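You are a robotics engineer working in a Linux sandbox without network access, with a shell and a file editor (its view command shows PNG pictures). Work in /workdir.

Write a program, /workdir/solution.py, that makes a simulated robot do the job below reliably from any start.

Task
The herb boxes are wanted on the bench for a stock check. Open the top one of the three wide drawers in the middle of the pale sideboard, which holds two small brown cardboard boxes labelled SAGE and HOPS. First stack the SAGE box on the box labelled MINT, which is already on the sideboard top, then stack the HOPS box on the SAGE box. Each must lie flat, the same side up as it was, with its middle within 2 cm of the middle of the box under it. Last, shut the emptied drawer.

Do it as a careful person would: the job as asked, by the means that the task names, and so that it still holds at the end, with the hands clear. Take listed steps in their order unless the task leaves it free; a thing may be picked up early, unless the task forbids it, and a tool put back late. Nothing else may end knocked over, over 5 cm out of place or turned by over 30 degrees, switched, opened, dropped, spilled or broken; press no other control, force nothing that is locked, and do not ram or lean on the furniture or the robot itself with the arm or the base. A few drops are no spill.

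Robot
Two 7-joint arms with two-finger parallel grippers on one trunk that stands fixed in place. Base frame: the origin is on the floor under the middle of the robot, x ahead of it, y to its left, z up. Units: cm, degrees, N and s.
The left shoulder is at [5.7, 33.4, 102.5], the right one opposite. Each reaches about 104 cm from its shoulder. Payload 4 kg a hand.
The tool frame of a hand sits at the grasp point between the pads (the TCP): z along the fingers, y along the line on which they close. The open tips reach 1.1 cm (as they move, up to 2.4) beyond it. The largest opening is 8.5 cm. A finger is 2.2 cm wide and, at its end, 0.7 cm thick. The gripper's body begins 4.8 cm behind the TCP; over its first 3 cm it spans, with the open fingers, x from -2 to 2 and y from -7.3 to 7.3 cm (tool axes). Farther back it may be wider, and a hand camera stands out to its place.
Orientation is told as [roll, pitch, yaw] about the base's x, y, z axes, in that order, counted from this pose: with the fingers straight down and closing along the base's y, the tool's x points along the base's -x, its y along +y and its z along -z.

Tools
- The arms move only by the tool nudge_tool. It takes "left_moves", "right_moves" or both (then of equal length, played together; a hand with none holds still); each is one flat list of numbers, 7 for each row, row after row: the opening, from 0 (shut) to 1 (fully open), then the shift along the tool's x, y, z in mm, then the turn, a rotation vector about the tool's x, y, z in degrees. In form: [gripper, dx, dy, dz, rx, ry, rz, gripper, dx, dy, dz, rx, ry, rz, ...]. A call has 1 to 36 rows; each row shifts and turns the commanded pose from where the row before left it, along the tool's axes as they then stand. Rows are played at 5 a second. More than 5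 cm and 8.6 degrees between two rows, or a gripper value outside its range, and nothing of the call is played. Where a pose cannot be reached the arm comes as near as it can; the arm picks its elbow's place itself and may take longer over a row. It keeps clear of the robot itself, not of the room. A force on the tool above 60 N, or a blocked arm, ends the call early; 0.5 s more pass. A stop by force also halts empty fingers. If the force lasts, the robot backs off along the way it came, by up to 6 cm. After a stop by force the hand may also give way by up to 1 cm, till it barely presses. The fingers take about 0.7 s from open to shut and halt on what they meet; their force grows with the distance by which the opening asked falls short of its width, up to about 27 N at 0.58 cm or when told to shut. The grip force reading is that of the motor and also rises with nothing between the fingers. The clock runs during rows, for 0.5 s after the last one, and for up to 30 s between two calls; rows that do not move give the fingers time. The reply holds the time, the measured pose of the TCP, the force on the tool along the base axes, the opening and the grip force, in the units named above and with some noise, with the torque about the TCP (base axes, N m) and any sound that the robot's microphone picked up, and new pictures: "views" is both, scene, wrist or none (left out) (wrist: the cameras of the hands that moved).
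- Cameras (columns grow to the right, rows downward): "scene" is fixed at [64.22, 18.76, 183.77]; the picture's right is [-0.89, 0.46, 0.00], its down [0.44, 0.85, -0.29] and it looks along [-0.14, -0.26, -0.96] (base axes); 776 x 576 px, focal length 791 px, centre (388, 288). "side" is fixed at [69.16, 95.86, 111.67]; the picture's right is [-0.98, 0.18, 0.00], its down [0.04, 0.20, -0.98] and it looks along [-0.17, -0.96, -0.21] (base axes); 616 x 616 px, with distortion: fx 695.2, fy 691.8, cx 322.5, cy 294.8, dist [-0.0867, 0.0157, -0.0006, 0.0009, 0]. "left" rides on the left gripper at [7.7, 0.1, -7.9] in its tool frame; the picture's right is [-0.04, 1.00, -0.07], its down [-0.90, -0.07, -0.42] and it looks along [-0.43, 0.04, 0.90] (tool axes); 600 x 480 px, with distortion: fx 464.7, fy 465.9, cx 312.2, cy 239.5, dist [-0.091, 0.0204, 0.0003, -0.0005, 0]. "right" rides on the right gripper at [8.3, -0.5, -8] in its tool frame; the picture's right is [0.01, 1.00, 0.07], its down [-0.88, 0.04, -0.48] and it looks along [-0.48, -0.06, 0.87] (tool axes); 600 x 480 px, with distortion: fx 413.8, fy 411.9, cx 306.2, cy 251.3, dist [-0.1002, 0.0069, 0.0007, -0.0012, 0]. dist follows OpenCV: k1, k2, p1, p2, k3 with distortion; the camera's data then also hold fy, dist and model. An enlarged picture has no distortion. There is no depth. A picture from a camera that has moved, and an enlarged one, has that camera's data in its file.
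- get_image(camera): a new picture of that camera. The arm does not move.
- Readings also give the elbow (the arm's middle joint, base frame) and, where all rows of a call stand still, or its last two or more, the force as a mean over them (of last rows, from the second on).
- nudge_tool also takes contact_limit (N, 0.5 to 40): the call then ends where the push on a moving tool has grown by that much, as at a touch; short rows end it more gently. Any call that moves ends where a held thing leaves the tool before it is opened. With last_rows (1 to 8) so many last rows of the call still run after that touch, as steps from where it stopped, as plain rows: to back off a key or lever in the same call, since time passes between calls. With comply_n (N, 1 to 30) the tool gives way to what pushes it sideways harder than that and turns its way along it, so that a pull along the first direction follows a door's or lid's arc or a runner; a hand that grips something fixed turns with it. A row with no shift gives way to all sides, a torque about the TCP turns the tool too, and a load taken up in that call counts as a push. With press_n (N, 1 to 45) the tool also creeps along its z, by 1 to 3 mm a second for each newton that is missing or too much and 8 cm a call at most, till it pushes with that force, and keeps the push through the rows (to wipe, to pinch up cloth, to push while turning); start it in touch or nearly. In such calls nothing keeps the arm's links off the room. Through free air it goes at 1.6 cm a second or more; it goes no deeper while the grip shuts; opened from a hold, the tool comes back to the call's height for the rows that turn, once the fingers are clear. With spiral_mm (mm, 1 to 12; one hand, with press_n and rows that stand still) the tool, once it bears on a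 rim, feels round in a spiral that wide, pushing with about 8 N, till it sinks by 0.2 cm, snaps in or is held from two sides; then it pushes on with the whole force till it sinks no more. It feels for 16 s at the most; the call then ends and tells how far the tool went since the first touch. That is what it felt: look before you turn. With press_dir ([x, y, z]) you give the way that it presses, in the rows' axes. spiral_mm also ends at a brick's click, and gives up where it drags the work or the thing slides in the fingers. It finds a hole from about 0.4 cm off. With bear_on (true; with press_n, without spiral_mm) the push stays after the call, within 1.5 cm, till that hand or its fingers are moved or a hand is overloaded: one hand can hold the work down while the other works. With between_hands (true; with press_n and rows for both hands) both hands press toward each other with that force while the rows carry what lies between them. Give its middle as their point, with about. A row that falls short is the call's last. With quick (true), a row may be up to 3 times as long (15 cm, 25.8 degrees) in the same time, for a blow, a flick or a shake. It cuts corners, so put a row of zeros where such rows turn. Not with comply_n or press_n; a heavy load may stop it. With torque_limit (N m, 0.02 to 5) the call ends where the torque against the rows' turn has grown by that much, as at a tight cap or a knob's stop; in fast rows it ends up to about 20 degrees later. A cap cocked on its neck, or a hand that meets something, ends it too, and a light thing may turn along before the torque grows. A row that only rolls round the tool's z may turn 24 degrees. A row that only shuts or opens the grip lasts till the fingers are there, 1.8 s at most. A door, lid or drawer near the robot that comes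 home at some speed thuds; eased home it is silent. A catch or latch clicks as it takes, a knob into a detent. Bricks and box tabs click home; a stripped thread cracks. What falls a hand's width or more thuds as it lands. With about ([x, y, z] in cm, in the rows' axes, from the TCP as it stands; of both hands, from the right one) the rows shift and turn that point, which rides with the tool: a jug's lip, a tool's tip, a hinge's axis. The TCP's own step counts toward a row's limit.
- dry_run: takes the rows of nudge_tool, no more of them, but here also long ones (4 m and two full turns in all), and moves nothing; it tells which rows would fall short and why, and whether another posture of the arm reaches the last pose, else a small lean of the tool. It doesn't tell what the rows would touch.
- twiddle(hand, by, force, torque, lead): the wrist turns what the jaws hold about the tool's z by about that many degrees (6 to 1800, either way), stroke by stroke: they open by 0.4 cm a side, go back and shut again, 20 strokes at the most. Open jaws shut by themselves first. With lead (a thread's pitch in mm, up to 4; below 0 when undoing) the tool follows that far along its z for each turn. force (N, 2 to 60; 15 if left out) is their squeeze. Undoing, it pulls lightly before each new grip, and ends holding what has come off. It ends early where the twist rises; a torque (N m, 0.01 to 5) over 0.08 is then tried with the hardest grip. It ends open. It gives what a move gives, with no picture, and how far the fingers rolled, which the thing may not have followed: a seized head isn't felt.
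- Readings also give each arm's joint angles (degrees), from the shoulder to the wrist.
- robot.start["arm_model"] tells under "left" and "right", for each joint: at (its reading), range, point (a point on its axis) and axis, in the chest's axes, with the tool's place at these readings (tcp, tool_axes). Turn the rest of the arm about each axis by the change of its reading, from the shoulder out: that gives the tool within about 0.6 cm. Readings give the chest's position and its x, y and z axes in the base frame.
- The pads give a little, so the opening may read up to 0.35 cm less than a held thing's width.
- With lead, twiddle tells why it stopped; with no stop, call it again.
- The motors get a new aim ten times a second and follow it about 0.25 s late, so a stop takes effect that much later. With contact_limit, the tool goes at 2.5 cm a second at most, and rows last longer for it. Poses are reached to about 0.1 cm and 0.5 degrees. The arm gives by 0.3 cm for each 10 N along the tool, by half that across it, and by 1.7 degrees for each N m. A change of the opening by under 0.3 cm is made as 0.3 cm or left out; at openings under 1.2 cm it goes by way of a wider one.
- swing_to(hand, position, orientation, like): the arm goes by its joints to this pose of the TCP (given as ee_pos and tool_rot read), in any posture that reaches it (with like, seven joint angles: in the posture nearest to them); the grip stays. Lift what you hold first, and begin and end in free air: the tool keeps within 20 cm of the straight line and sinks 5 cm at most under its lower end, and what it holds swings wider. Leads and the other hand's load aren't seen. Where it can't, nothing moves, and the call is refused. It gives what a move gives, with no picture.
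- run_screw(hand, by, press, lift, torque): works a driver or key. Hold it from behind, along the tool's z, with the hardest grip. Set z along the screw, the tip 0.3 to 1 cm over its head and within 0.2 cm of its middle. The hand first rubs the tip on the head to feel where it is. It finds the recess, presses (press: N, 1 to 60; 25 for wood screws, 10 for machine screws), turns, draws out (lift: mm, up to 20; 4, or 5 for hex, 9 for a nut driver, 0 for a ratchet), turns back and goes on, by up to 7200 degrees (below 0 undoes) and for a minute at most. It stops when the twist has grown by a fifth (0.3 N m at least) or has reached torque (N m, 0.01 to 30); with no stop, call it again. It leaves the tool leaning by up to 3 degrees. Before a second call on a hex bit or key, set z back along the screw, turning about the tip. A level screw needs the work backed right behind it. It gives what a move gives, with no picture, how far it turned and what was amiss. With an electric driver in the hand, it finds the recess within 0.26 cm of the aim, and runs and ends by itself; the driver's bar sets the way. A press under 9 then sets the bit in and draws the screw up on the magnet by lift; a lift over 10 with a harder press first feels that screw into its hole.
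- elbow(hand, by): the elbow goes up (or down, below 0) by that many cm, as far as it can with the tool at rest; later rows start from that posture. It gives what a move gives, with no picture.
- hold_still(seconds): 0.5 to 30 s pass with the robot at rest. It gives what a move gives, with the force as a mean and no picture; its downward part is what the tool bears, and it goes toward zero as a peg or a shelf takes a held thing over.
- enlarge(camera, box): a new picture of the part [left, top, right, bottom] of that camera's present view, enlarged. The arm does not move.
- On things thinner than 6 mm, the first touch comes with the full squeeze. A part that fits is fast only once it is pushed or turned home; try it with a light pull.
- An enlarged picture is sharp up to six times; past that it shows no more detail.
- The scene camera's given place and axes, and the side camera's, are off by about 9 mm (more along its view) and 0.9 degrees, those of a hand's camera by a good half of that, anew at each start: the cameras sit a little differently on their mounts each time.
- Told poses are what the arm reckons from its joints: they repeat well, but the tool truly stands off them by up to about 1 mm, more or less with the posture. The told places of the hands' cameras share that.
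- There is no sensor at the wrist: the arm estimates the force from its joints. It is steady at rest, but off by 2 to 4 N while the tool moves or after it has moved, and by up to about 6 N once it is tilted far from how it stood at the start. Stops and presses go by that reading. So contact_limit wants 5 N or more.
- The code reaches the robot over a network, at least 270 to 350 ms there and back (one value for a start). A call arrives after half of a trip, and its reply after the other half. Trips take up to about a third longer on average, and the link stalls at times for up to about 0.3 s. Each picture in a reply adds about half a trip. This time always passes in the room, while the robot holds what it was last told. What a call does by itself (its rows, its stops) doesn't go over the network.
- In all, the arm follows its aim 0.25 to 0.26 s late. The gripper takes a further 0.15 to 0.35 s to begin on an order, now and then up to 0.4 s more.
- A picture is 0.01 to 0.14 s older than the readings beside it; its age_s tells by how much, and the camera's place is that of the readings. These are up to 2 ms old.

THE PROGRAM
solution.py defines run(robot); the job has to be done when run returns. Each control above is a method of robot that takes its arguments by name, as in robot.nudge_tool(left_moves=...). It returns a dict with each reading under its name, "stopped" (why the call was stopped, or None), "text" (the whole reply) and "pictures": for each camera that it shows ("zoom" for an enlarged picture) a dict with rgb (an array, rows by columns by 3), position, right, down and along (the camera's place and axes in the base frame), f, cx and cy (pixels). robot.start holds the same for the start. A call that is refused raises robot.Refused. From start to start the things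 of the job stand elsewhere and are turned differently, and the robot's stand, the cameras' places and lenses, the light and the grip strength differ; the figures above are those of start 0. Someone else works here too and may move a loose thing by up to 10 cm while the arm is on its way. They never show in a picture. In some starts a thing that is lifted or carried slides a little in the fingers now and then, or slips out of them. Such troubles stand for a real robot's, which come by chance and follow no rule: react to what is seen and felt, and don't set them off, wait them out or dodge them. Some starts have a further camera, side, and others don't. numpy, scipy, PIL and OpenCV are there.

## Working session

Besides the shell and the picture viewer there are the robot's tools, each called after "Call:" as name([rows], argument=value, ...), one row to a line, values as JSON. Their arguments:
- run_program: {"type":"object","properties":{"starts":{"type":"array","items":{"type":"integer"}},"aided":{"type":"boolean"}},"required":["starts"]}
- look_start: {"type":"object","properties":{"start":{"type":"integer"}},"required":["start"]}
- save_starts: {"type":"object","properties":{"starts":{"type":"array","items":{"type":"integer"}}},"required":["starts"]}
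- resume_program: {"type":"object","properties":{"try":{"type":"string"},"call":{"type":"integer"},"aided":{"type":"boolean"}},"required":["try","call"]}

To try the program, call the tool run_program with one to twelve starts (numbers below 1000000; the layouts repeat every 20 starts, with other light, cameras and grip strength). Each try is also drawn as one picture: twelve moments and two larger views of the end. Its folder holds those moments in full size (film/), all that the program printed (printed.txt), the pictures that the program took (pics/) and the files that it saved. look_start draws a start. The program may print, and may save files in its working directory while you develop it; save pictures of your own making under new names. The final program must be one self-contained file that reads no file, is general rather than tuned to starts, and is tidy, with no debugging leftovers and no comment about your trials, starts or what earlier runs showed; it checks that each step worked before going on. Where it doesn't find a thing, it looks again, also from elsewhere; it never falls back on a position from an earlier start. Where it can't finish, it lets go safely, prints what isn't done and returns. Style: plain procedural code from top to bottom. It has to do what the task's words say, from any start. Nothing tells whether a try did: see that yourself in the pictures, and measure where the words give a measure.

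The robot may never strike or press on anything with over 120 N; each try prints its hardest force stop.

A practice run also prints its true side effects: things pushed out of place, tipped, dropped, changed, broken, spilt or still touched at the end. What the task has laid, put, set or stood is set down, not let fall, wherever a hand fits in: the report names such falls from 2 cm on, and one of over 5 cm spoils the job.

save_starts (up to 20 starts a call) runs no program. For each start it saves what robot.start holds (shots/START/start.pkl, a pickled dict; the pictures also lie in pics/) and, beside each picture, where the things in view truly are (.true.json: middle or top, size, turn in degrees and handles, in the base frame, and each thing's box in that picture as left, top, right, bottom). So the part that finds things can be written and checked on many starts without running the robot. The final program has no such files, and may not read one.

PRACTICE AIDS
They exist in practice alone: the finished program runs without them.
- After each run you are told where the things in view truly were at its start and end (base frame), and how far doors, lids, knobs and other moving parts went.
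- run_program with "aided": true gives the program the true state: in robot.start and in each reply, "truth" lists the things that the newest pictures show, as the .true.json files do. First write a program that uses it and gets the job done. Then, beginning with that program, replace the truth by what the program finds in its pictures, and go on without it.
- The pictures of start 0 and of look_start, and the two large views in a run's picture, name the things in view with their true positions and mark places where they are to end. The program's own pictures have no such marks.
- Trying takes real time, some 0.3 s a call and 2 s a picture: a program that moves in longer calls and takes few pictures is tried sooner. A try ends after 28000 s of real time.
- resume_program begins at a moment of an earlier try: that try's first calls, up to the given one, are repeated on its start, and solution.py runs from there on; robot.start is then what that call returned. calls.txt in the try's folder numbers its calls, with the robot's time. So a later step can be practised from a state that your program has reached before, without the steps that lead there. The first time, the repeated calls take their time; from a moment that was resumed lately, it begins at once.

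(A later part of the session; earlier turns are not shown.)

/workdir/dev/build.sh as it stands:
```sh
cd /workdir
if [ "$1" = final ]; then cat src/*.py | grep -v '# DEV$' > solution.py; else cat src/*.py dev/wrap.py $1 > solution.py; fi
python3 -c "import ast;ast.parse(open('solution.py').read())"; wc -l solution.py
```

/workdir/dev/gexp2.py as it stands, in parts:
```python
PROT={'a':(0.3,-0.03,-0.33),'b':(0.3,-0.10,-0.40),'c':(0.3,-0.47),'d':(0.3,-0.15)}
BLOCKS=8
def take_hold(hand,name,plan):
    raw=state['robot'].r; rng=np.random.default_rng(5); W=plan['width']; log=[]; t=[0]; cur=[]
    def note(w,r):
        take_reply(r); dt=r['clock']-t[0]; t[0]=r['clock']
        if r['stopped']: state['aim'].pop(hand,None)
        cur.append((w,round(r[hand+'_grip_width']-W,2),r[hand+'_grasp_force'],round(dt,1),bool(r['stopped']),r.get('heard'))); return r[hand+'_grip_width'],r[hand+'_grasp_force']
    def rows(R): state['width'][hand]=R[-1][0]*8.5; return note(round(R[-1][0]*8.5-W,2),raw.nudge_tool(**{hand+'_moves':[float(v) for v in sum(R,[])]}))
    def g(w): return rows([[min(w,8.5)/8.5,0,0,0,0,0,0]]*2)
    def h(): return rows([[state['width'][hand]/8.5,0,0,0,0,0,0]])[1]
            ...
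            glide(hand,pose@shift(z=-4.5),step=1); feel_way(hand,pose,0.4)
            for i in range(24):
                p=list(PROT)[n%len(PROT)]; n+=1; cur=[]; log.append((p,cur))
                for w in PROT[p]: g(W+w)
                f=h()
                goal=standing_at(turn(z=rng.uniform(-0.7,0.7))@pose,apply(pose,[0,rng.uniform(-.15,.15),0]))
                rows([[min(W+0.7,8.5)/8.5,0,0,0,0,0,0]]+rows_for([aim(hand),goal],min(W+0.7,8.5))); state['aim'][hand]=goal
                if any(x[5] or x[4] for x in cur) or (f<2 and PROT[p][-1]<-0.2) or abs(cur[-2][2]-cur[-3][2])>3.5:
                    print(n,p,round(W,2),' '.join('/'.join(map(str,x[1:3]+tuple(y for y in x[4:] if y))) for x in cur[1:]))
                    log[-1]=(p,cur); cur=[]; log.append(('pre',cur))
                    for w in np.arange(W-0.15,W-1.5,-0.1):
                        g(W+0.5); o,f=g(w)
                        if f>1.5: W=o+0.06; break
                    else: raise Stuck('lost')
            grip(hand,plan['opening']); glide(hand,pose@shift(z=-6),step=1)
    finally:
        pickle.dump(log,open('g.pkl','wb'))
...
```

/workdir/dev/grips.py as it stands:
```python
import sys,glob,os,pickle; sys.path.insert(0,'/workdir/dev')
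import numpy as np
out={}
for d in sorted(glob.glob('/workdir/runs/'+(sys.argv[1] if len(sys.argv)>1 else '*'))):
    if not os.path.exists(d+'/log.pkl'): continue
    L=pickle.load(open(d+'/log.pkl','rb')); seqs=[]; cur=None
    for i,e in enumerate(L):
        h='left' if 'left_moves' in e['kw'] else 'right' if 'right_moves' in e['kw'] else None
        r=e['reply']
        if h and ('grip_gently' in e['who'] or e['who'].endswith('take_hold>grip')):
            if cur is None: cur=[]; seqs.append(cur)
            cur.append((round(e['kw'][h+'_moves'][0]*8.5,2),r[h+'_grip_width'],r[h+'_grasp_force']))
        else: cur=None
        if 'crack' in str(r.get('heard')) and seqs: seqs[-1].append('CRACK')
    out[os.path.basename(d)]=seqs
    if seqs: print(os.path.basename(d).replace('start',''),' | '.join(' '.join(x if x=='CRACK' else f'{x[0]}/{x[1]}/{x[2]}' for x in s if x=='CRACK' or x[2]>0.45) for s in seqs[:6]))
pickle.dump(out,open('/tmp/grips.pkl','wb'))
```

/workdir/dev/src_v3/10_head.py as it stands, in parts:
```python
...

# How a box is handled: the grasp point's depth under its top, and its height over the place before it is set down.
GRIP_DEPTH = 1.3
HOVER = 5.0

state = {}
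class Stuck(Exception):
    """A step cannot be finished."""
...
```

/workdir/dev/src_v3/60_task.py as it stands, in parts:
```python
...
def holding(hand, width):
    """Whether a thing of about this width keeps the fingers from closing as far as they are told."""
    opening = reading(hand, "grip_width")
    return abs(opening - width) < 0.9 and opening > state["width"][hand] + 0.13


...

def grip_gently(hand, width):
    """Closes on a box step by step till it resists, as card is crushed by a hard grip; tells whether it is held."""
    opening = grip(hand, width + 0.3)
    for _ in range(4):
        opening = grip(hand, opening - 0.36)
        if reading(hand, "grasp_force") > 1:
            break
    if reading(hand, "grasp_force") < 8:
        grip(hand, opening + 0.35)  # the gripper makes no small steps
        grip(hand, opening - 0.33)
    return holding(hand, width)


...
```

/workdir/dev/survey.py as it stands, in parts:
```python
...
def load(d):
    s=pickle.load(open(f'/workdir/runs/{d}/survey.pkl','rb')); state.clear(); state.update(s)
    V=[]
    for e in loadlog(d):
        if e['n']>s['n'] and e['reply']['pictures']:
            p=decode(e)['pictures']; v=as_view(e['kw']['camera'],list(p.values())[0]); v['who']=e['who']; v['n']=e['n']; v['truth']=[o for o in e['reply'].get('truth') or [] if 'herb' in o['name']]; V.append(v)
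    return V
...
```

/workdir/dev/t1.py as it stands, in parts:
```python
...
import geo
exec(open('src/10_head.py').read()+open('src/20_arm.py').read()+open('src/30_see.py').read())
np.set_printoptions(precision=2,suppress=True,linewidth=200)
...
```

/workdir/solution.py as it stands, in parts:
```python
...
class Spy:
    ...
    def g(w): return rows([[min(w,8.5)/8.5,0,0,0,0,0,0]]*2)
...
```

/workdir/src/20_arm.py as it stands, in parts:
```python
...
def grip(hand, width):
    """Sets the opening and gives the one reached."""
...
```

```bash
cd /workdir && python3 dev/grips.py >/dev/null; python3 - <<'E'
import pickle,collections,numpy as np
out=pickle.load(open('/tmp/grips.pkl','rb'))
by=collections.defaultdict(list)
for d,seqs in out.items():
    if d[:3] in('022','023','024','025','026'): continue
    st=d.split('start')[1]
    for s in seqs:
        if 'CRACK' in s: continue
        for c,o,f in s:
            W=min((7.5,5.5,4.0),key=lambda w:abs(w-o))
            if abs(W-o)<0.4 and f>3 and 0.25<W-c<0.65: by[st].append((round(W-c,2),round(W-o,2),f))
rows=[]
for st,v in by.items():
    k=np.median([f/s for s,_,f in v]); rows.append((round(k*0.47,1),st,len(v),max(x[2] for x in v)))
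print(sorted(rows))
E
sed -n 110,181p src/50_plan.py
```

```text
[(np.float64(5.7), '29', 3, 5.7), (np.float64(6.6), '16', 4, 7.5), (np.float64(6.8), '48', 11, 6.5), (np.float64(7.3), '6', 2, 7.9), (np.float64(7.4), '15', 4, 7.4), (np.float64(7.5), '17', 4, 7.6), (np.float64(7.5), '19', 4, 8.0), (np.float64(7.5), '3', 2, 8.1), (np.float64(7.7), '12', 3, 8.7), (np.float64(7.7), '41', 10, 7.8), (np.float64(7.9), '18', 7, 9.4), (np.float64(8.0), '14', 4, 9.2), (np.float64(8.3), '28', 4, 8.6), (np.float64(8.5), '51', 24, 9.1), (np.float64(8.6), '27', 2, 6.2), (np.float64(9.0), '118', 8, 9.5), (np.float64(9.0), '43', 8, 9.1), (np.float64(9.2), '42', 19, 9.9), (np.float64(9.3), '54', 2, 9.2), (np.float64(9.4), '2', 2, 10.9), (np.float64(9.4), '56', 6, 9.6), (np.float64(9.5), '10', 3, 10.3), (np.float64(9.5), '46', 14, 10.6), (np.float64(9.6), '11', 5, 10.3), (np.float64(10.5), '45', 12, 9.9), (np.float64(10.7), '0', 2, 11.7), (np.float64(10.7), '32', 6, 11.4), (np.float64(10.8), '13', 6, 12.5), (np.float64(10.8), '50', 12, 14.0), (np.float64(10.9), '117', 5, 10.1), (np.float64(10.9), '9', 2, 11.8), (np.float64(11.6), '49', 6, 12.2), (np.float64(11.8), '114', 2, 8.7), (np.float64(11.8), '5', 2, 15.9), (np.float64(12.2), '40', 8, 14.4), (np.float64(12.7), '57', 11, 13.2), (np.float64(14.5), '112', 2, 14.1), (np.float64(22.0), '1', 2, 27.6)]
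    """Points on the sideboard's top or the drawer's floor where this box would be easy to get at, the best first."""
    middle, reach = ([7.5, 6, level], 12) if level == TOP_Z else ([2 - state["open"] / 2, 0, level], 6)
    offsets = grid([0, 5], np.arange(-reach, reach + 1, 3), [0]).reshape(-1, 3)
    spots = apply(state["board"], middle + offsets)
    room = np.min([np.linalg.norm(spots - other[:3, 3], axis=1) for other in other_boxes(name)], axis=0)
    return spots[np.argsort(0.2 * np.linalg.norm(offsets, axis=1) - np.minimum(room, 14))]


def awkwardness(hand, box, others):
    """How ill the box lies for taking it again. A box on its side is righted by a slanting grasp from its label."""
    ahead = (box[:3, 3] - state["shoulder"][hand])[:2]
    _, across, label = ahead @ box[:2, :3] / np.linalg.norm(ahead)
    if abs(box[2, 2]) > 0.5:
        return 2 * abs(across)
    slanting = tool_pose(box[:3, 3] + [0, 0, 1.5], np.degrees(np.arctan2(-box[1, 2], -box[0, 2])), 45)
    free = stretch(hand, slanting) < 69 and clearance(hand, [slanting], hand_points(WIDEST), others, foot(box)) > 1
    return np.arccos(-0.999 * label) * (1 if free else 2.5) + (0 if free else 7)


def goals_aside(hand, name):
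    """Poses on free spots, the cheaper the nearer the label is to facing up and the easier the box is to take."""
    box, goals = state["boxes"][name], []
    for cost, lie in LIES:
        if lie[2, :3] @ box[2, :3] < 0.7 and not 0.3 < lie[2, 2] - box[2, 2] < 1.5:
            continue
        spots = [*free_spots(name, TOP_Z)[:4], *free_spots(name, FLOOR_Z)[:2 if cost else 0]]
        for (rank, spot), yaw in itertools.product(enumerate(spots), range(0, 360, 15)):
            goal = shift(*spot) @ shift(z=-foot(lie)) @ turn(z=yaw) @ lie
            if distance(goal, box) > 4 or np.linalg.norm(turn_between(goal, box)) > 25:
                trouble = 0.3 * rank + awkwardness(hand, goal, other_boxes(name)) + 3 * times_tried(goal)
                goals.append((cost + trouble, goal))
    return goals


def slides(hand, name):
    """Level shifts that the box has room for, those first that bring it nearest to a free spot."""
    box = state["boxes"][name]
    spot = free_spots(name, FLOOR_Z if in_drawer(box) else TOP_Z)[0]
    moves = [shift(*apply(turn(z=yaw), [length, 0, 0])) for yaw in range(0, 360, 15) for length in (4, 8, 12)]
    for move in sorted(moves, key=lambda move: np.linalg.norm((move @ box)[:3, 3] - spot)):
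        room = clearance(hand, steps_along([box, move @ box], 2), block_points(box_block()), other_boxes(name),
                         foot(box) - 0.5)
        if room > 0 and (in_drawer(box) or on_board((move @ box)[:3, 3])[0] > TOP_EDGE_X + 4):
            yield move


def plan_slide(hand, name):
    """The way by which the shut fingertips come down on the box and slide it toward a free spot; or None."""
    box, others, points = state["boxes"][name], other_boxes(name), hand_points(0)
    frame, size = upright(box)
    touches = []
    for tilt, yaw, spin in itertools.product(range(0, 76, 15), range(-180, 180, 30), (0, 180)):
        pose = tool_pose([0, 0, 0], heading(state["board"]) + yaw, tilt, spin)
        placed = apply(pose, points)
        tip = placed[placed[:, 2] < placed[:, 2].min() + 0.05].mean(axis=0)
        pose = standing_at(pose, apply(frame, [0, 0, size[2] / 2]) - tip)
        way = stretch(hand, pose) < 72 and way_down(hand, pose, points, others, state["board"][2, 3] + TOP_Z + 8)
        if way and (joints := posture(hand, way[0])) is not None:
            touches.append((tilt / 200 + times_tried(pose), way, joints))
    for move in itertools.islice(slides(hand, name), 12):
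        best = 0.4, None
        for cost, (top, near, pose), joints in touches:
            sliding = steps_along([near, pose, move @ pose, move @ pose @ shift(z=-4)], 3)
            merit = min(2.5, clearance(hand, sliding, points, others, foot(box))) - cost
            if merit > best[0] and follow(hand, joints, steps_along([top, near], 3) + sliding) is not None:
                best = merit, [top, near, pose, move @ pose]
        if best[1]:
            dbg("slide", name, best[0], show(best[1][2]), show(best[1][3]))  # DEV
            return best[1]
    return None
```

```bash
cd /workdir && cp -r src dev/src_v4 && python3 - <<'E'
import re
p='src/60_task.py'; s=open(p).read()
a=s.index('def grip_gently'); b=s.index('def take_hold')
s=s[:a]+'''def grip_gently(hand, width):
    """Closes in one go to a little under the box's width, as a hard grip crushes card; tells whether it is held."""
    grip(hand, width + 0.3)
    for narrower in 0, 0.33:
        grip(hand, width - narrower - SQUEEZE)
        if holding(hand, width):
            return True
    return False


'''+s[b:]
open(p,'w').write(s)
p='src/10_head.py'; s=open(p).read()
s=s.replace('''# How a box is handled: the grasp point's depth under its top, and its height over the place before it is set down.
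GRIP_DEPTH = 1.3
HOVER = 5.0
''','''# How a box is handled.
GRIP_DEPTH = 1.3  # the grasp point's depth under its top
SQUEEZE = 0.47  # by how much the opening asked falls short of its width
HOVER = 5.0  # its height over the place before it is set down
''')
open(p,'w').write(s)
s=open('dev/gexp2.py').read()
s=s.replace("PROT={'a':(0.3,-0.03,-0.33),'b':(0.3,-0.10,-0.40),'c':(0.3,-0.47),'d':(0.3,-0.15)}","PROT={'c':(0.3,-0.47)}")
s=s.replace("                    print(n,p,","                    bad+=1\n                    if bad>4: raise Stuck(f'too many at {n}')\n                    print(n,p,").replace("    n=0\n","    n=0; bad=0\n")
open('dev/gexp3.py','w').write(s)
E
bash dev/build.sh dev/gexp3.py
```

```text
1651 solution.py
```

Call:
run_program(starts=[114,50,13,40,19,112,1,5])

```text
start 114: the program ran to its end; ended at 1391 s after 848 calls; force stops 0; side effects: the hand isn't clear of sideboard drawer2; picture: runs/027_start114/film.png
truly, at the start (base frame, cm): top sideboard drawer middle [78.4, -5.6, 68.4], slid to 6.35 (shut 0.0, open 34.8); dried herb box middle [75.5, 6.6, 64.3], turned -177.0 degrees; dried herb box middle [71.7, -3.5, 88.7], turned -72.0 degrees; left hot plate heat dial middle [72.7, -27.6, 91.1], turned to 210.0 degrees (shut 210.0, open 0.0)
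truly, at the end (base frame, cm): top sideboard drawer middle [51.1, -2.7, 68.4], slid to 33.73 (shut 0.0, open 34.8); dried herb box middle [48.7, 10.0, 64.3], turned 176.0 degrees; dried herb box middle [71.7, -3.5, 88.7], turned -72.0 degrees; dried herb box middle [67.7, -8.8, 64.3], turned 115.0 degrees
truly, parts that move: top sideboard drawer slides from 0 (shut) to 348 (open) mm: 63.5 at the start, 63.5 to 337.4 on the way, 337.3 at the end; left hot plate heat dial turns from 210 (shut) to 0 (open) degrees: 210 at the start, 210 to 210 on the way, 210 at the end; corks drawer slides from 0 (shut) to 125 (open) mm: 0 at the start, 0 to 0 on the way, 0 at the end; vials drawer slides from 0 (shut) to 125 (open) mm: 0 at the start, 0 to 0 on the way, 0 at the end; caps drawer slides from 0 (shut) to 125 (open) mm: 0 at the start, 0 to 0 on the way, 0 at the end; middle sideboard drawer slides from 0 (shut) to 348 (open) mm: 0 at the start, 0 to 0 on the way, 0 at the end; left sideboard door turns from 0 (shut) to 108 (open) degrees: 0 at the start, 0 to 0 on the way, 0 at the end
Not done: stacking SAGE and HOPS on MINT, shutting the drawer (test over 192).

start 50: the program ran to its end; ended at 1318 s after 848 calls; force stops 0; side effects: none; picture: runs/027_start50/film.png
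truly, at the start (base frame, cm): top sideboard drawer middle [68.9, 0.8, 68.0], slid to 5.0 (shut 0.0, open 34.8); dried herb box middle [74.9, 9.9, 63.8], turned -165.0 degrees; dried herb box middle [67.7, 1.2, 88.3], turned 58.0 degrees; dried herb box middle [72.8, -9.9, 63.8], turned -82.0 degrees; left hot plate heat dial middle [62.4, -21.3, 90.6], turned to 210.0 degrees (shut 210.0, open 0.0); right hot plate heat dial middle [60.4, -44.2, 90.6], turned to 210.0 degrees (shut 210.0, open 0.0); hot plate middle [75.5, -33.9, 90.5], turned -95.0 degrees
truly, at the end (base frame, cm): top sideboard drawer middle [40.9, 3.2, 68.0], slid to 33.07 (shut 0.0, open 34.8); dried herb box middle [46.4, 14.4, 63.8], turned -171.0 degrees; dried herb box middle [67.7, 1.2, 88.3], turned 58.0 degrees; dried herb box middle [44.9, -7.5, 63.8], turned -82.0 degrees; middle sideboard drawer middle [73.8, 0.4, 42.4], slid to 0.0 (shut 0.0, open 34.8); left hot plate heat dial middle [62.4, -21.3, 90.6], turned to 210.0 degrees (shut 210.0, open 0.0); left sideboard door middle [63.2, 40.7, 45.8], turned to 0.0 degrees (shut 0.0, open 108.0)
truly, parts that move: top sideboard drawer slides from 0 (shut) to 348 (open) mm: 50 at the start, 50 to 330.7 on the way, 330.7 at the end; left hot plate heat dial turns from 210 (shut) to 0 (open) degrees: 210 at the start, 210 to 210 on the way, 210 at the end; right hot plate heat dial turns from 210 (shut) to 0 (open) degrees: 210 at the start, 210 to 210 on the way, 210 at the end; corks drawer slides from 0 (shut) to 125 (open) mm: 0 at the start, 0 to 0 on the way, 0 at the end; vials drawer slides from 0 (shut) to 125 (open) mm: 0 at the start, 0 to 0 on the way, 0 at the end; caps drawer slides from 0 (shut) to 125 (open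) mm: 0 at the start, 0 to 0 on the way, 0 at the end; droppers drawer slides from 0 (shut) to 125 (open) mm: 0 at the start, 0 to 0 on the way, 0 at the end; middle sideboard drawer slides from 0 (shut) to 348 (open) mm: 0 at the start, 0 to 0 on the way, 0 at the end
Not done: stacking SAGE and HOPS on MINT, shutting the drawer (test over 192).

start 13: the program ran to its end; ended at 1411 s after 853 calls; force stops 0; side effects: none; picture: runs/027_start13/film.png
truly, at the start (base frame, cm): top sideboard drawer middle [76.6, 1.6, 67.7], slid to 6.79 (shut 0.0, open 34.8); dried herb box middle [75.2, 5.1, 88.0], turned 19.0 degrees; dried herb box middle [73.5, 3.7, 63.5], turned -43.0 degrees; left hot plate heat dial middle [75.2, -21.0, 90.3], turned to 210.0 degrees (shut 210.0, open 0.0)
truly, at the end (base frame, cm): top sideboard drawer middle [50.3, 0.0, 67.7], slid to 33.12 (shut 0.0, open 34.8); dried herb box middle [71.2, 7.1, 63.5], turned -87.0 degrees; dried herb box middle [75.2, 5.1, 88.0], turned 19.0 degrees; dried herb box middle [47.2, 2.1, 63.5], turned -43.0 degrees; middle sideboard drawer middle [83.4, 2.0, 42.1], slid to 0.0 (shut 0.0, open 34.8); right hot plate heat dial middle [76.5, -44.0, 90.3], turned to 210.0 degrees (shut 210.0, open 0.0); left hot plate heat dial middle [75.2, -21.0, 90.3], turned to 210.0 degrees (shut 210.0, open 0.0); left sideboard door middle [67.1, 40.4, 45.4], turned to 0.0 degrees (shut 0.0, open 108.0); hot plate middle [89.9, -31.7, 90.2], turned -87.0 degrees
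truly, parts that move: top sideboard drawer slides from 0 (shut) to 348 (open) mm: 67.9 at the start, 67.9 to 331.9 on the way, 331.2 at the end; left hot plate heat dial turns from 210 (shut) to 0 (open) degrees: 210 at the start, 210 to 210 on the way, 210 at the end; right hot plate heat dial turns from 210 (shut) to 0 (open) degrees: 210 at the start, 210 to 210 on the way, 210 at the end; middle sideboard drawer slides from 0 (shut) to 348 (open) mm: 0 at the start, 0 to 0 on the way, 0 at the end; left sideboard door turns from 0 (shut) to 108 (open) degrees: 0 at the start, 0 to 0 on the way, 0 at the end
Not done: stacking SAGE and HOPS on MINT, shutting the drawer (test over 192).

start 40: the program ran to its end; ended at 1404 s after 849 calls; force stops 0; side effects: none; picture: runs/027_start40/film.png
truly, at the start (base frame, cm): top sideboard drawer middle [85.3, -6.0, 67.3], slid to 0.0 (shut 0.0, open 34.8); dried herb box middle [80.0, -2.0, 87.6], turned -135.0 degrees; left hot plate heat dial middle [75.4, -28.4, 90.0], turned to 210.0 degrees (shut 210.0, open 0.0)
truly, at the end (base frame, cm): top sideboard drawer middle [52.3, -5.6, 67.3], slid to 32.96 (shut 0.0, open 34.8); dried herb box middle [53.8, 5.5, 63.2], turned 79.0 degrees; dried herb box middle [80.0, -2.0, 87.6], turned -135.0 degrees; dried herb box middle [64.7, -4.4, 63.2], turned -178.0 degrees; middle sideboard drawer middle [85.3, -6.0, 41.7], slid to 0.0 (shut 0.0, open 34.8); left hot plate heat dial middle [75.4, -28.4, 90.0], turned to 210.0 degrees (shut 210.0, open 0.0); left sideboard door middle [71.8, 33.5, 45.1], turned to 0.0 degrees (shut 0.0, open 108.0)
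truly, parts that move: top sideboard drawer slides from 0 (shut) to 348 (open) mm: 0 at the start, 0 to 329.6 on the way, 329.6 at the end; left hot plate heat dial turns from 210 (shut) to 0 (open) degrees: 210 at the start, 210 to 210 on the way, 210 at the end; caps drawer slides from 0 (shut) to 125 (open) mm: 0 at the start, 0 to 0 on the way, 0 at the end; middle sideboard drawer slides from 0 (shut) to 348 (open) mm: 0 at the start, 0 to 0 on the way, 0 at the end; left sideboard door turns from 0 (shut) to 108 (open) degrees: 0 at the start, 0 to 0 on the way, 0 at the end
Not done: stacking SAGE and HOPS on MINT, shutting the drawer (test over 192).

start 19: the program ran to its end; ended at 1354 s after 850 calls; force stops 0; side effects: the hand isn't clear of sideboard drawer2; picture: runs/027_start19/film.png
truly, at the start (base frame, cm): top sideboard drawer middle [83.1, -7.2, 67.9], slid to 0.0 (shut 0.0, open 34.8); dried herb box middle [78.5, -3.4, 88.2], turned -143.0 degrees; left hot plate heat dial middle [74.3, -30.0, 90.5], turned to 210.0 degrees (shut 210.0, open 0.0)
truly, at the end (base frame, cm): top sideboard drawer middle [50.0, -8.3, 67.9], slid to 33.1 (shut 0.0, open 34.8); dried herb box middle [67.4, 2.7, 63.7], turned 119.0 degrees; dried herb box middle [78.5, -3.4, 88.2], turned -143.0 degrees; dried herb box middle [59.4, -16.9, 63.7], turned -121.0 degrees; middle sideboard drawer middle [83.1, -7.2, 42.3], slid to 0.0 (shut 0.0, open 34.8); left hot plate heat dial middle [74.3, -30.0, 90.5], turned to 210.0 degrees (shut 210.0, open 0.0); left sideboard door middle [67.7, 31.6, 45.7], turned to 0.0 degrees (shut 0.0, open 108.0)
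truly, parts that move: top sideboard drawer slides from 0 (shut) to 348 (open) mm: 0 at the start, 0 to 331.1 on the way, 331 at the end; left hot plate heat dial turns from 210 (shut) to 0 (open) degrees: 210 at the start, 210 to 210 on the way, 210 at the end; corks drawer slides from 0 (shut) to 125 (open) mm: 0 at the start, 0 to 0 on the way, 0 at the end; vials drawer slides from 0 (shut) to 125 (open) mm: 0 at the start, 0 to 0 on the way, 0 at the end; mint drawer slides from 0 (shut) to 125 (open) mm: 0 at the start, 0 to 0 on the way, 0 at the end; middle sideboard drawer slides from 0 (shut) to 348 (open) mm: 0 at the start, 0 to 0 on the way, 0 at the end; left sideboard door turns from 0 (shut) to 108 (open) degrees: 0 at the start, 0 to 0 on the way, 0 at the end
Not done: stacking SAGE and HOPS on MINT, shutting the drawer (test over 192).

start 112: the program ran to its end; ended at 1307 s after 847 calls; force stops 0; side effects: none; picture: runs/027_start112/film.png
truly, at the start (base frame, cm): top sideboard drawer middle [75.7, 0.2, 68.5], slid to 6.41 (shut 0.0, open 34.8); dried herb box middle [83.2, 8.1, 64.4], turned 152.0 degrees; dried herb box middle [77.9, 1.1, 88.8], turned -4.0 degrees; dried herb box middle [87.3, -7.9, 64.4], turned 135.0 degrees; left hot plate heat dial middle [72.8, -22.3, 91.1], turned to 210.0 degrees (shut 210.0, open 0.0)
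truly, at the end (base frame, cm): top sideboard drawer middle [48.4, -0.2, 68.5], slid to 33.67 (shut 0.0, open 34.8); dried herb box middle [57.9, 11.0, 64.4], turned 153.0 degrees; dried herb box middle [77.9, 1.1, 88.8], turned -4.0 degrees; dried herb box middle [60.0, -8.3, 64.4], turned 135.0 degrees; middle sideboard drawer middle [82.1, 0.3, 42.9], slid to 0.0 (shut 0.0, open 34.8); left hot plate heat dial middle [72.8, -22.3, 91.1], turned to 210.0 degrees (shut 210.0, open 0.0); left sideboard door middle [67.4, 39.4, 46.3], turned to 0.0 degrees (shut 0.0, open 108.0)
truly, parts that move: top sideboard drawer slides from 0 (shut) to 348 (open) mm: 64.1 at the start, 64.1 to 336.7 on the way, 336.7 at the end; left hot plate heat dial turns from 210 (shut) to 0 (open) degrees: 210 at the start, 210 to 210 on the way, 210 at the end; corks drawer slides from 0 (shut) to 125 (open) mm: 0 at the start, 0 to 0 on the way, 0 at the end; vials drawer slides from 0 (shut) to 125 (open) mm: 0 at the start, 0 to 0 on the way, 0 at the end; caps drawer slides from 0 (shut) to 125 (open) mm: 0 at the start, 0 to 0 on the way, 0 at the end; droppers drawer slides from 0 (shut) to 125 (open) mm: 0 at the start, 0 to 0 on the way, 0 at the end; mint drawer slides from 0 (shut) to 125 (open) mm: 0 at the start, 0 to 0 on the way, 0 at the end; middle sideboard drawer slides from 0 (shut) to 348 (open) mm: 0 at the start, 0 to 0 on the way, 0 at the end
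Not done: stacking SAGE and HOPS on MINT, shutting the drawer (test over 192).

start 1: the program ran to its end; ended at 1309 s after 849 calls; force stops 0; side effects: the hand isn't clear of sideboard drawer2; picture: runs/027_start1/film.png
truly, at the start (base frame, cm): top sideboard drawer middle [66.8, -5.6, 66.9], slid to 5.44 (shut 0.0, open 34.8); dried herb box middle [62.8, 0.5, 62.7], turned -129.0 degrees; dried herb box middle [64.2, -2.0, 87.2], turned -120.0 degrees; dried herb box middle [74.0, -15.5, 62.7], turned 56.0 degrees; left hot plate heat dial middle [63.4, -28.3, 89.5], turned to 210.0 degrees (shut 210.0, open 0.0); right hot plate heat dial middle [64.2, -51.3, 89.5], turned to 210.0 degrees (shut 210.0, open 0.0)
truly, at the end (base frame, cm): top sideboard drawer middle [39.6, -6.6, 66.9], slid to 32.65 (shut 0.0, open 34.8); dried herb box middle [36.0, 0.7, 62.7], turned -131.0 degrees; dried herb box middle [64.2, -2.0, 87.2], turned -120.0 degrees; dried herb box middle [46.8, -16.5, 62.7], turned 56.0 degrees; left hot plate heat dial middle [63.4, -28.3, 89.5], turned to 210.0 degrees (shut 210.0, open 0.0); hot plate middle [77.9, -39.3, 89.4], turned -88.0 degrees
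truly, parts that move: top sideboard drawer slides from 0 (shut) to 348 (open) mm: 54.4 at the start, 54.4 to 326.5 on the way, 326.5 at the end; left hot plate heat dial turns from 210 (shut) to 0 (open) degrees: 210 at the start, 210 to 210 on the way, 210 at the end; right hot plate heat dial turns from 210 (shut) to 0 (open) degrees: 210 at the start, 210 to 210 on the way, 210 at the end; corks drawer slides from 0 (shut) to 125 (open) mm: 0 at the start, 0 to 0 on the way, 0 at the end; vials drawer slides from 0 (shut) to 125 (open) mm: 0 at the start, 0 to 0 on the way, 0 at the end; middle sideboard drawer slides from 0 (shut) to 348 (open) mm: 0 at the start, 0 to 0 on the way, 0 at the end; left sideboard door turns from 0 (shut) to 108 (open) degrees: 0 at the start, 0 to 0 on the way, 0 at the end
Not done: stacking SAGE and HOPS on MINT, shutting the drawer (test over 192).

start 5: the program ran to its end; ended at 1307 s after 850 calls; force stops 0; side effects: none; picture: runs/027_start5/film.png
truly, at the start (base frame, cm): top sideboard drawer middle [80.9, 11.1, 68.5], slid to 3.61 (shut 0.0, open 34.8); dried herb box middle [80.2, 5.6, 88.8], turned -165.0 degrees; dried herb box middle [91.9, 0.2, 64.3], turned -2.0 degrees
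truly, at the end (base frame, cm): top sideboard drawer middle [51.4, 8.2, 68.5], slid to 33.22 (shut 0.0, open 34.8); dried herb box middle [64.7, 20.7, 64.3], turned 86.0 degrees; dried herb box middle [80.2, 5.6, 88.8], turned -165.0 degrees; dried herb box middle [62.5, -2.7, 64.3], turned -2.0 degrees; middle sideboard drawer middle [84.5, 11.5, 42.9], slid to 0.0 (shut 0.0, open 34.8); right hot plate heat dial middle [79.4, -34.7, 91.1], turned to 210.0 degrees (shut 210.0, open 0.0); left hot plate heat dial middle [77.1, -11.8, 91.1], turned to 210.0 degrees (shut 210.0, open 0.0); notebook middle [86.7, 9.2, 37.4], turned -106.0 degrees; left sideboard door middle [66.6, 49.2, 46.2], turned to 0.0 degrees (shut 0.0, open 108.0); hot plate middle [92.3, -21.9, 91.0], turned -84.0 degrees; copper pan middle [97.4, 39.7, 90.3], turned 66.0 degrees
truly, parts that move: top sideboard drawer slides from 0 (shut) to 348 (open) mm: 36.1 at the start, 36.1 to 332.3 on the way, 332.2 at the end; right hot plate heat dial turns from 210 (shut) to 0 (open) degrees: 210 at the start, 210 to 210 on the way, 210 at the end; left hot plate heat dial turns from 210 (shut) to 0 (open) degrees: 210 at the start, 210 to 210 on the way, 210 at the end; corks drawer slides from 0 (shut) to 125 (open) mm: 0 at the start, 0 to 0 on the way, 0 at the end; vials drawer slides from 0 (shut) to 125 (open) mm: 0 at the start, 0 to 0 on the way, 0 at the end; caps drawer slides from 0 (shut) to 125 (open) mm: 0 at the start, 0 to 0 on the way, 0 at the end; mint drawer slides from 0 (shut) to 125 (open) mm: 0 at the start, 0 to 0 on the way, 0 at the end; droppers drawer slides from 0 (shut) to 125 (open) mm: 0 at the start, 0 to 0 on the way, 0 at the end
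Not done: stacking SAGE and HOPS on MINT, shutting the drawer (test over 192).
```

```bash
cd /workdir && python3 - <<'E'
import pickle,glob
for d in sorted(glob.glob('runs/027_*')):
    L=pickle.load(open(d+'/g.pkl','rb')); X=[c[1] for p,c in L if p=='c']
    print(d,len(X),'F',min(x[2] for x in X),max(x[2] for x in X),'opening-W',min(x[1] for x in X),max(x[1] for x in X))
E
bash dev/build.sh final; awk 'length>120' solution.py; grep -n 'dbg\|DEV' solution.py; python3 -m pyflakes solution.py 2>&1 | head; cp solution.py dev/final_v2.py; diff dev/final_v1.py solution.py
```

```text
runs/027_start1 192 F 8.3 11.3 opening-W -0.16 -0.12
runs/027_start112 192 F 7.6 9.7 opening-W -0.22 -0.15
runs/027_start114 192 F 9.1 14.3 opening-W -0.26 -0.14
runs/027_start13 192 F 8.5 11.8 opening-W -0.22 -0.14
runs/027_start19 192 F 6.8 9.1 opening-W -0.22 -0.15
runs/027_start40 192 F 10.3 14.5 opening-W -0.18 -0.1
runs/027_start5 192 F 9.1 11.3 opening-W -0.19 -0.15
runs/027_start50 192 F 8.4 13.5 opening-W -0.22 -0.13
1561 solution.py
python3.13: No module named pyflakes
95,97c95,98
< # How a box is handled: the grasp point's depth under its top, and its height over the place before it is set down.
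< GRIP_DEPTH = 1.3
< HOVER = 5.0
---
> # How a box is handled.
> GRIP_DEPTH = 1.3  # the grasp point's depth under its top
> SQUEEZE = 0.47  # by how much the opening asked falls short of its width
> HOVER = 5.0  # its height over the place before it is set down
1267,1276c1268,1274
<     """Closes on a box step by step till it resists, as card is crushed by a hard grip; tells whether it is held."""
<     opening = grip(hand, width + 0.3)
<     for _ in range(4):
<         opening = grip(hand, opening - 0.36)
<         if reading(hand, "grasp_force") > 1:
<             break
<     if reading(hand, "grasp_force") < 8:
<         grip(hand, opening + 0.35)  # the gripper makes no small steps
<         grip(hand, opening - 0.33)
<     return holding(hand, width)
---
>     """Closes in one go to a little under the box's width, as a hard grip crushes card; tells whether it is held."""
>     grip(hand, width + 0.3)
>     for narrower in 0, 0.33:
>         grip(hand, width - narrower - SQUEEZE)
>         if holding(hand, width):
>             return True
>     return False
```

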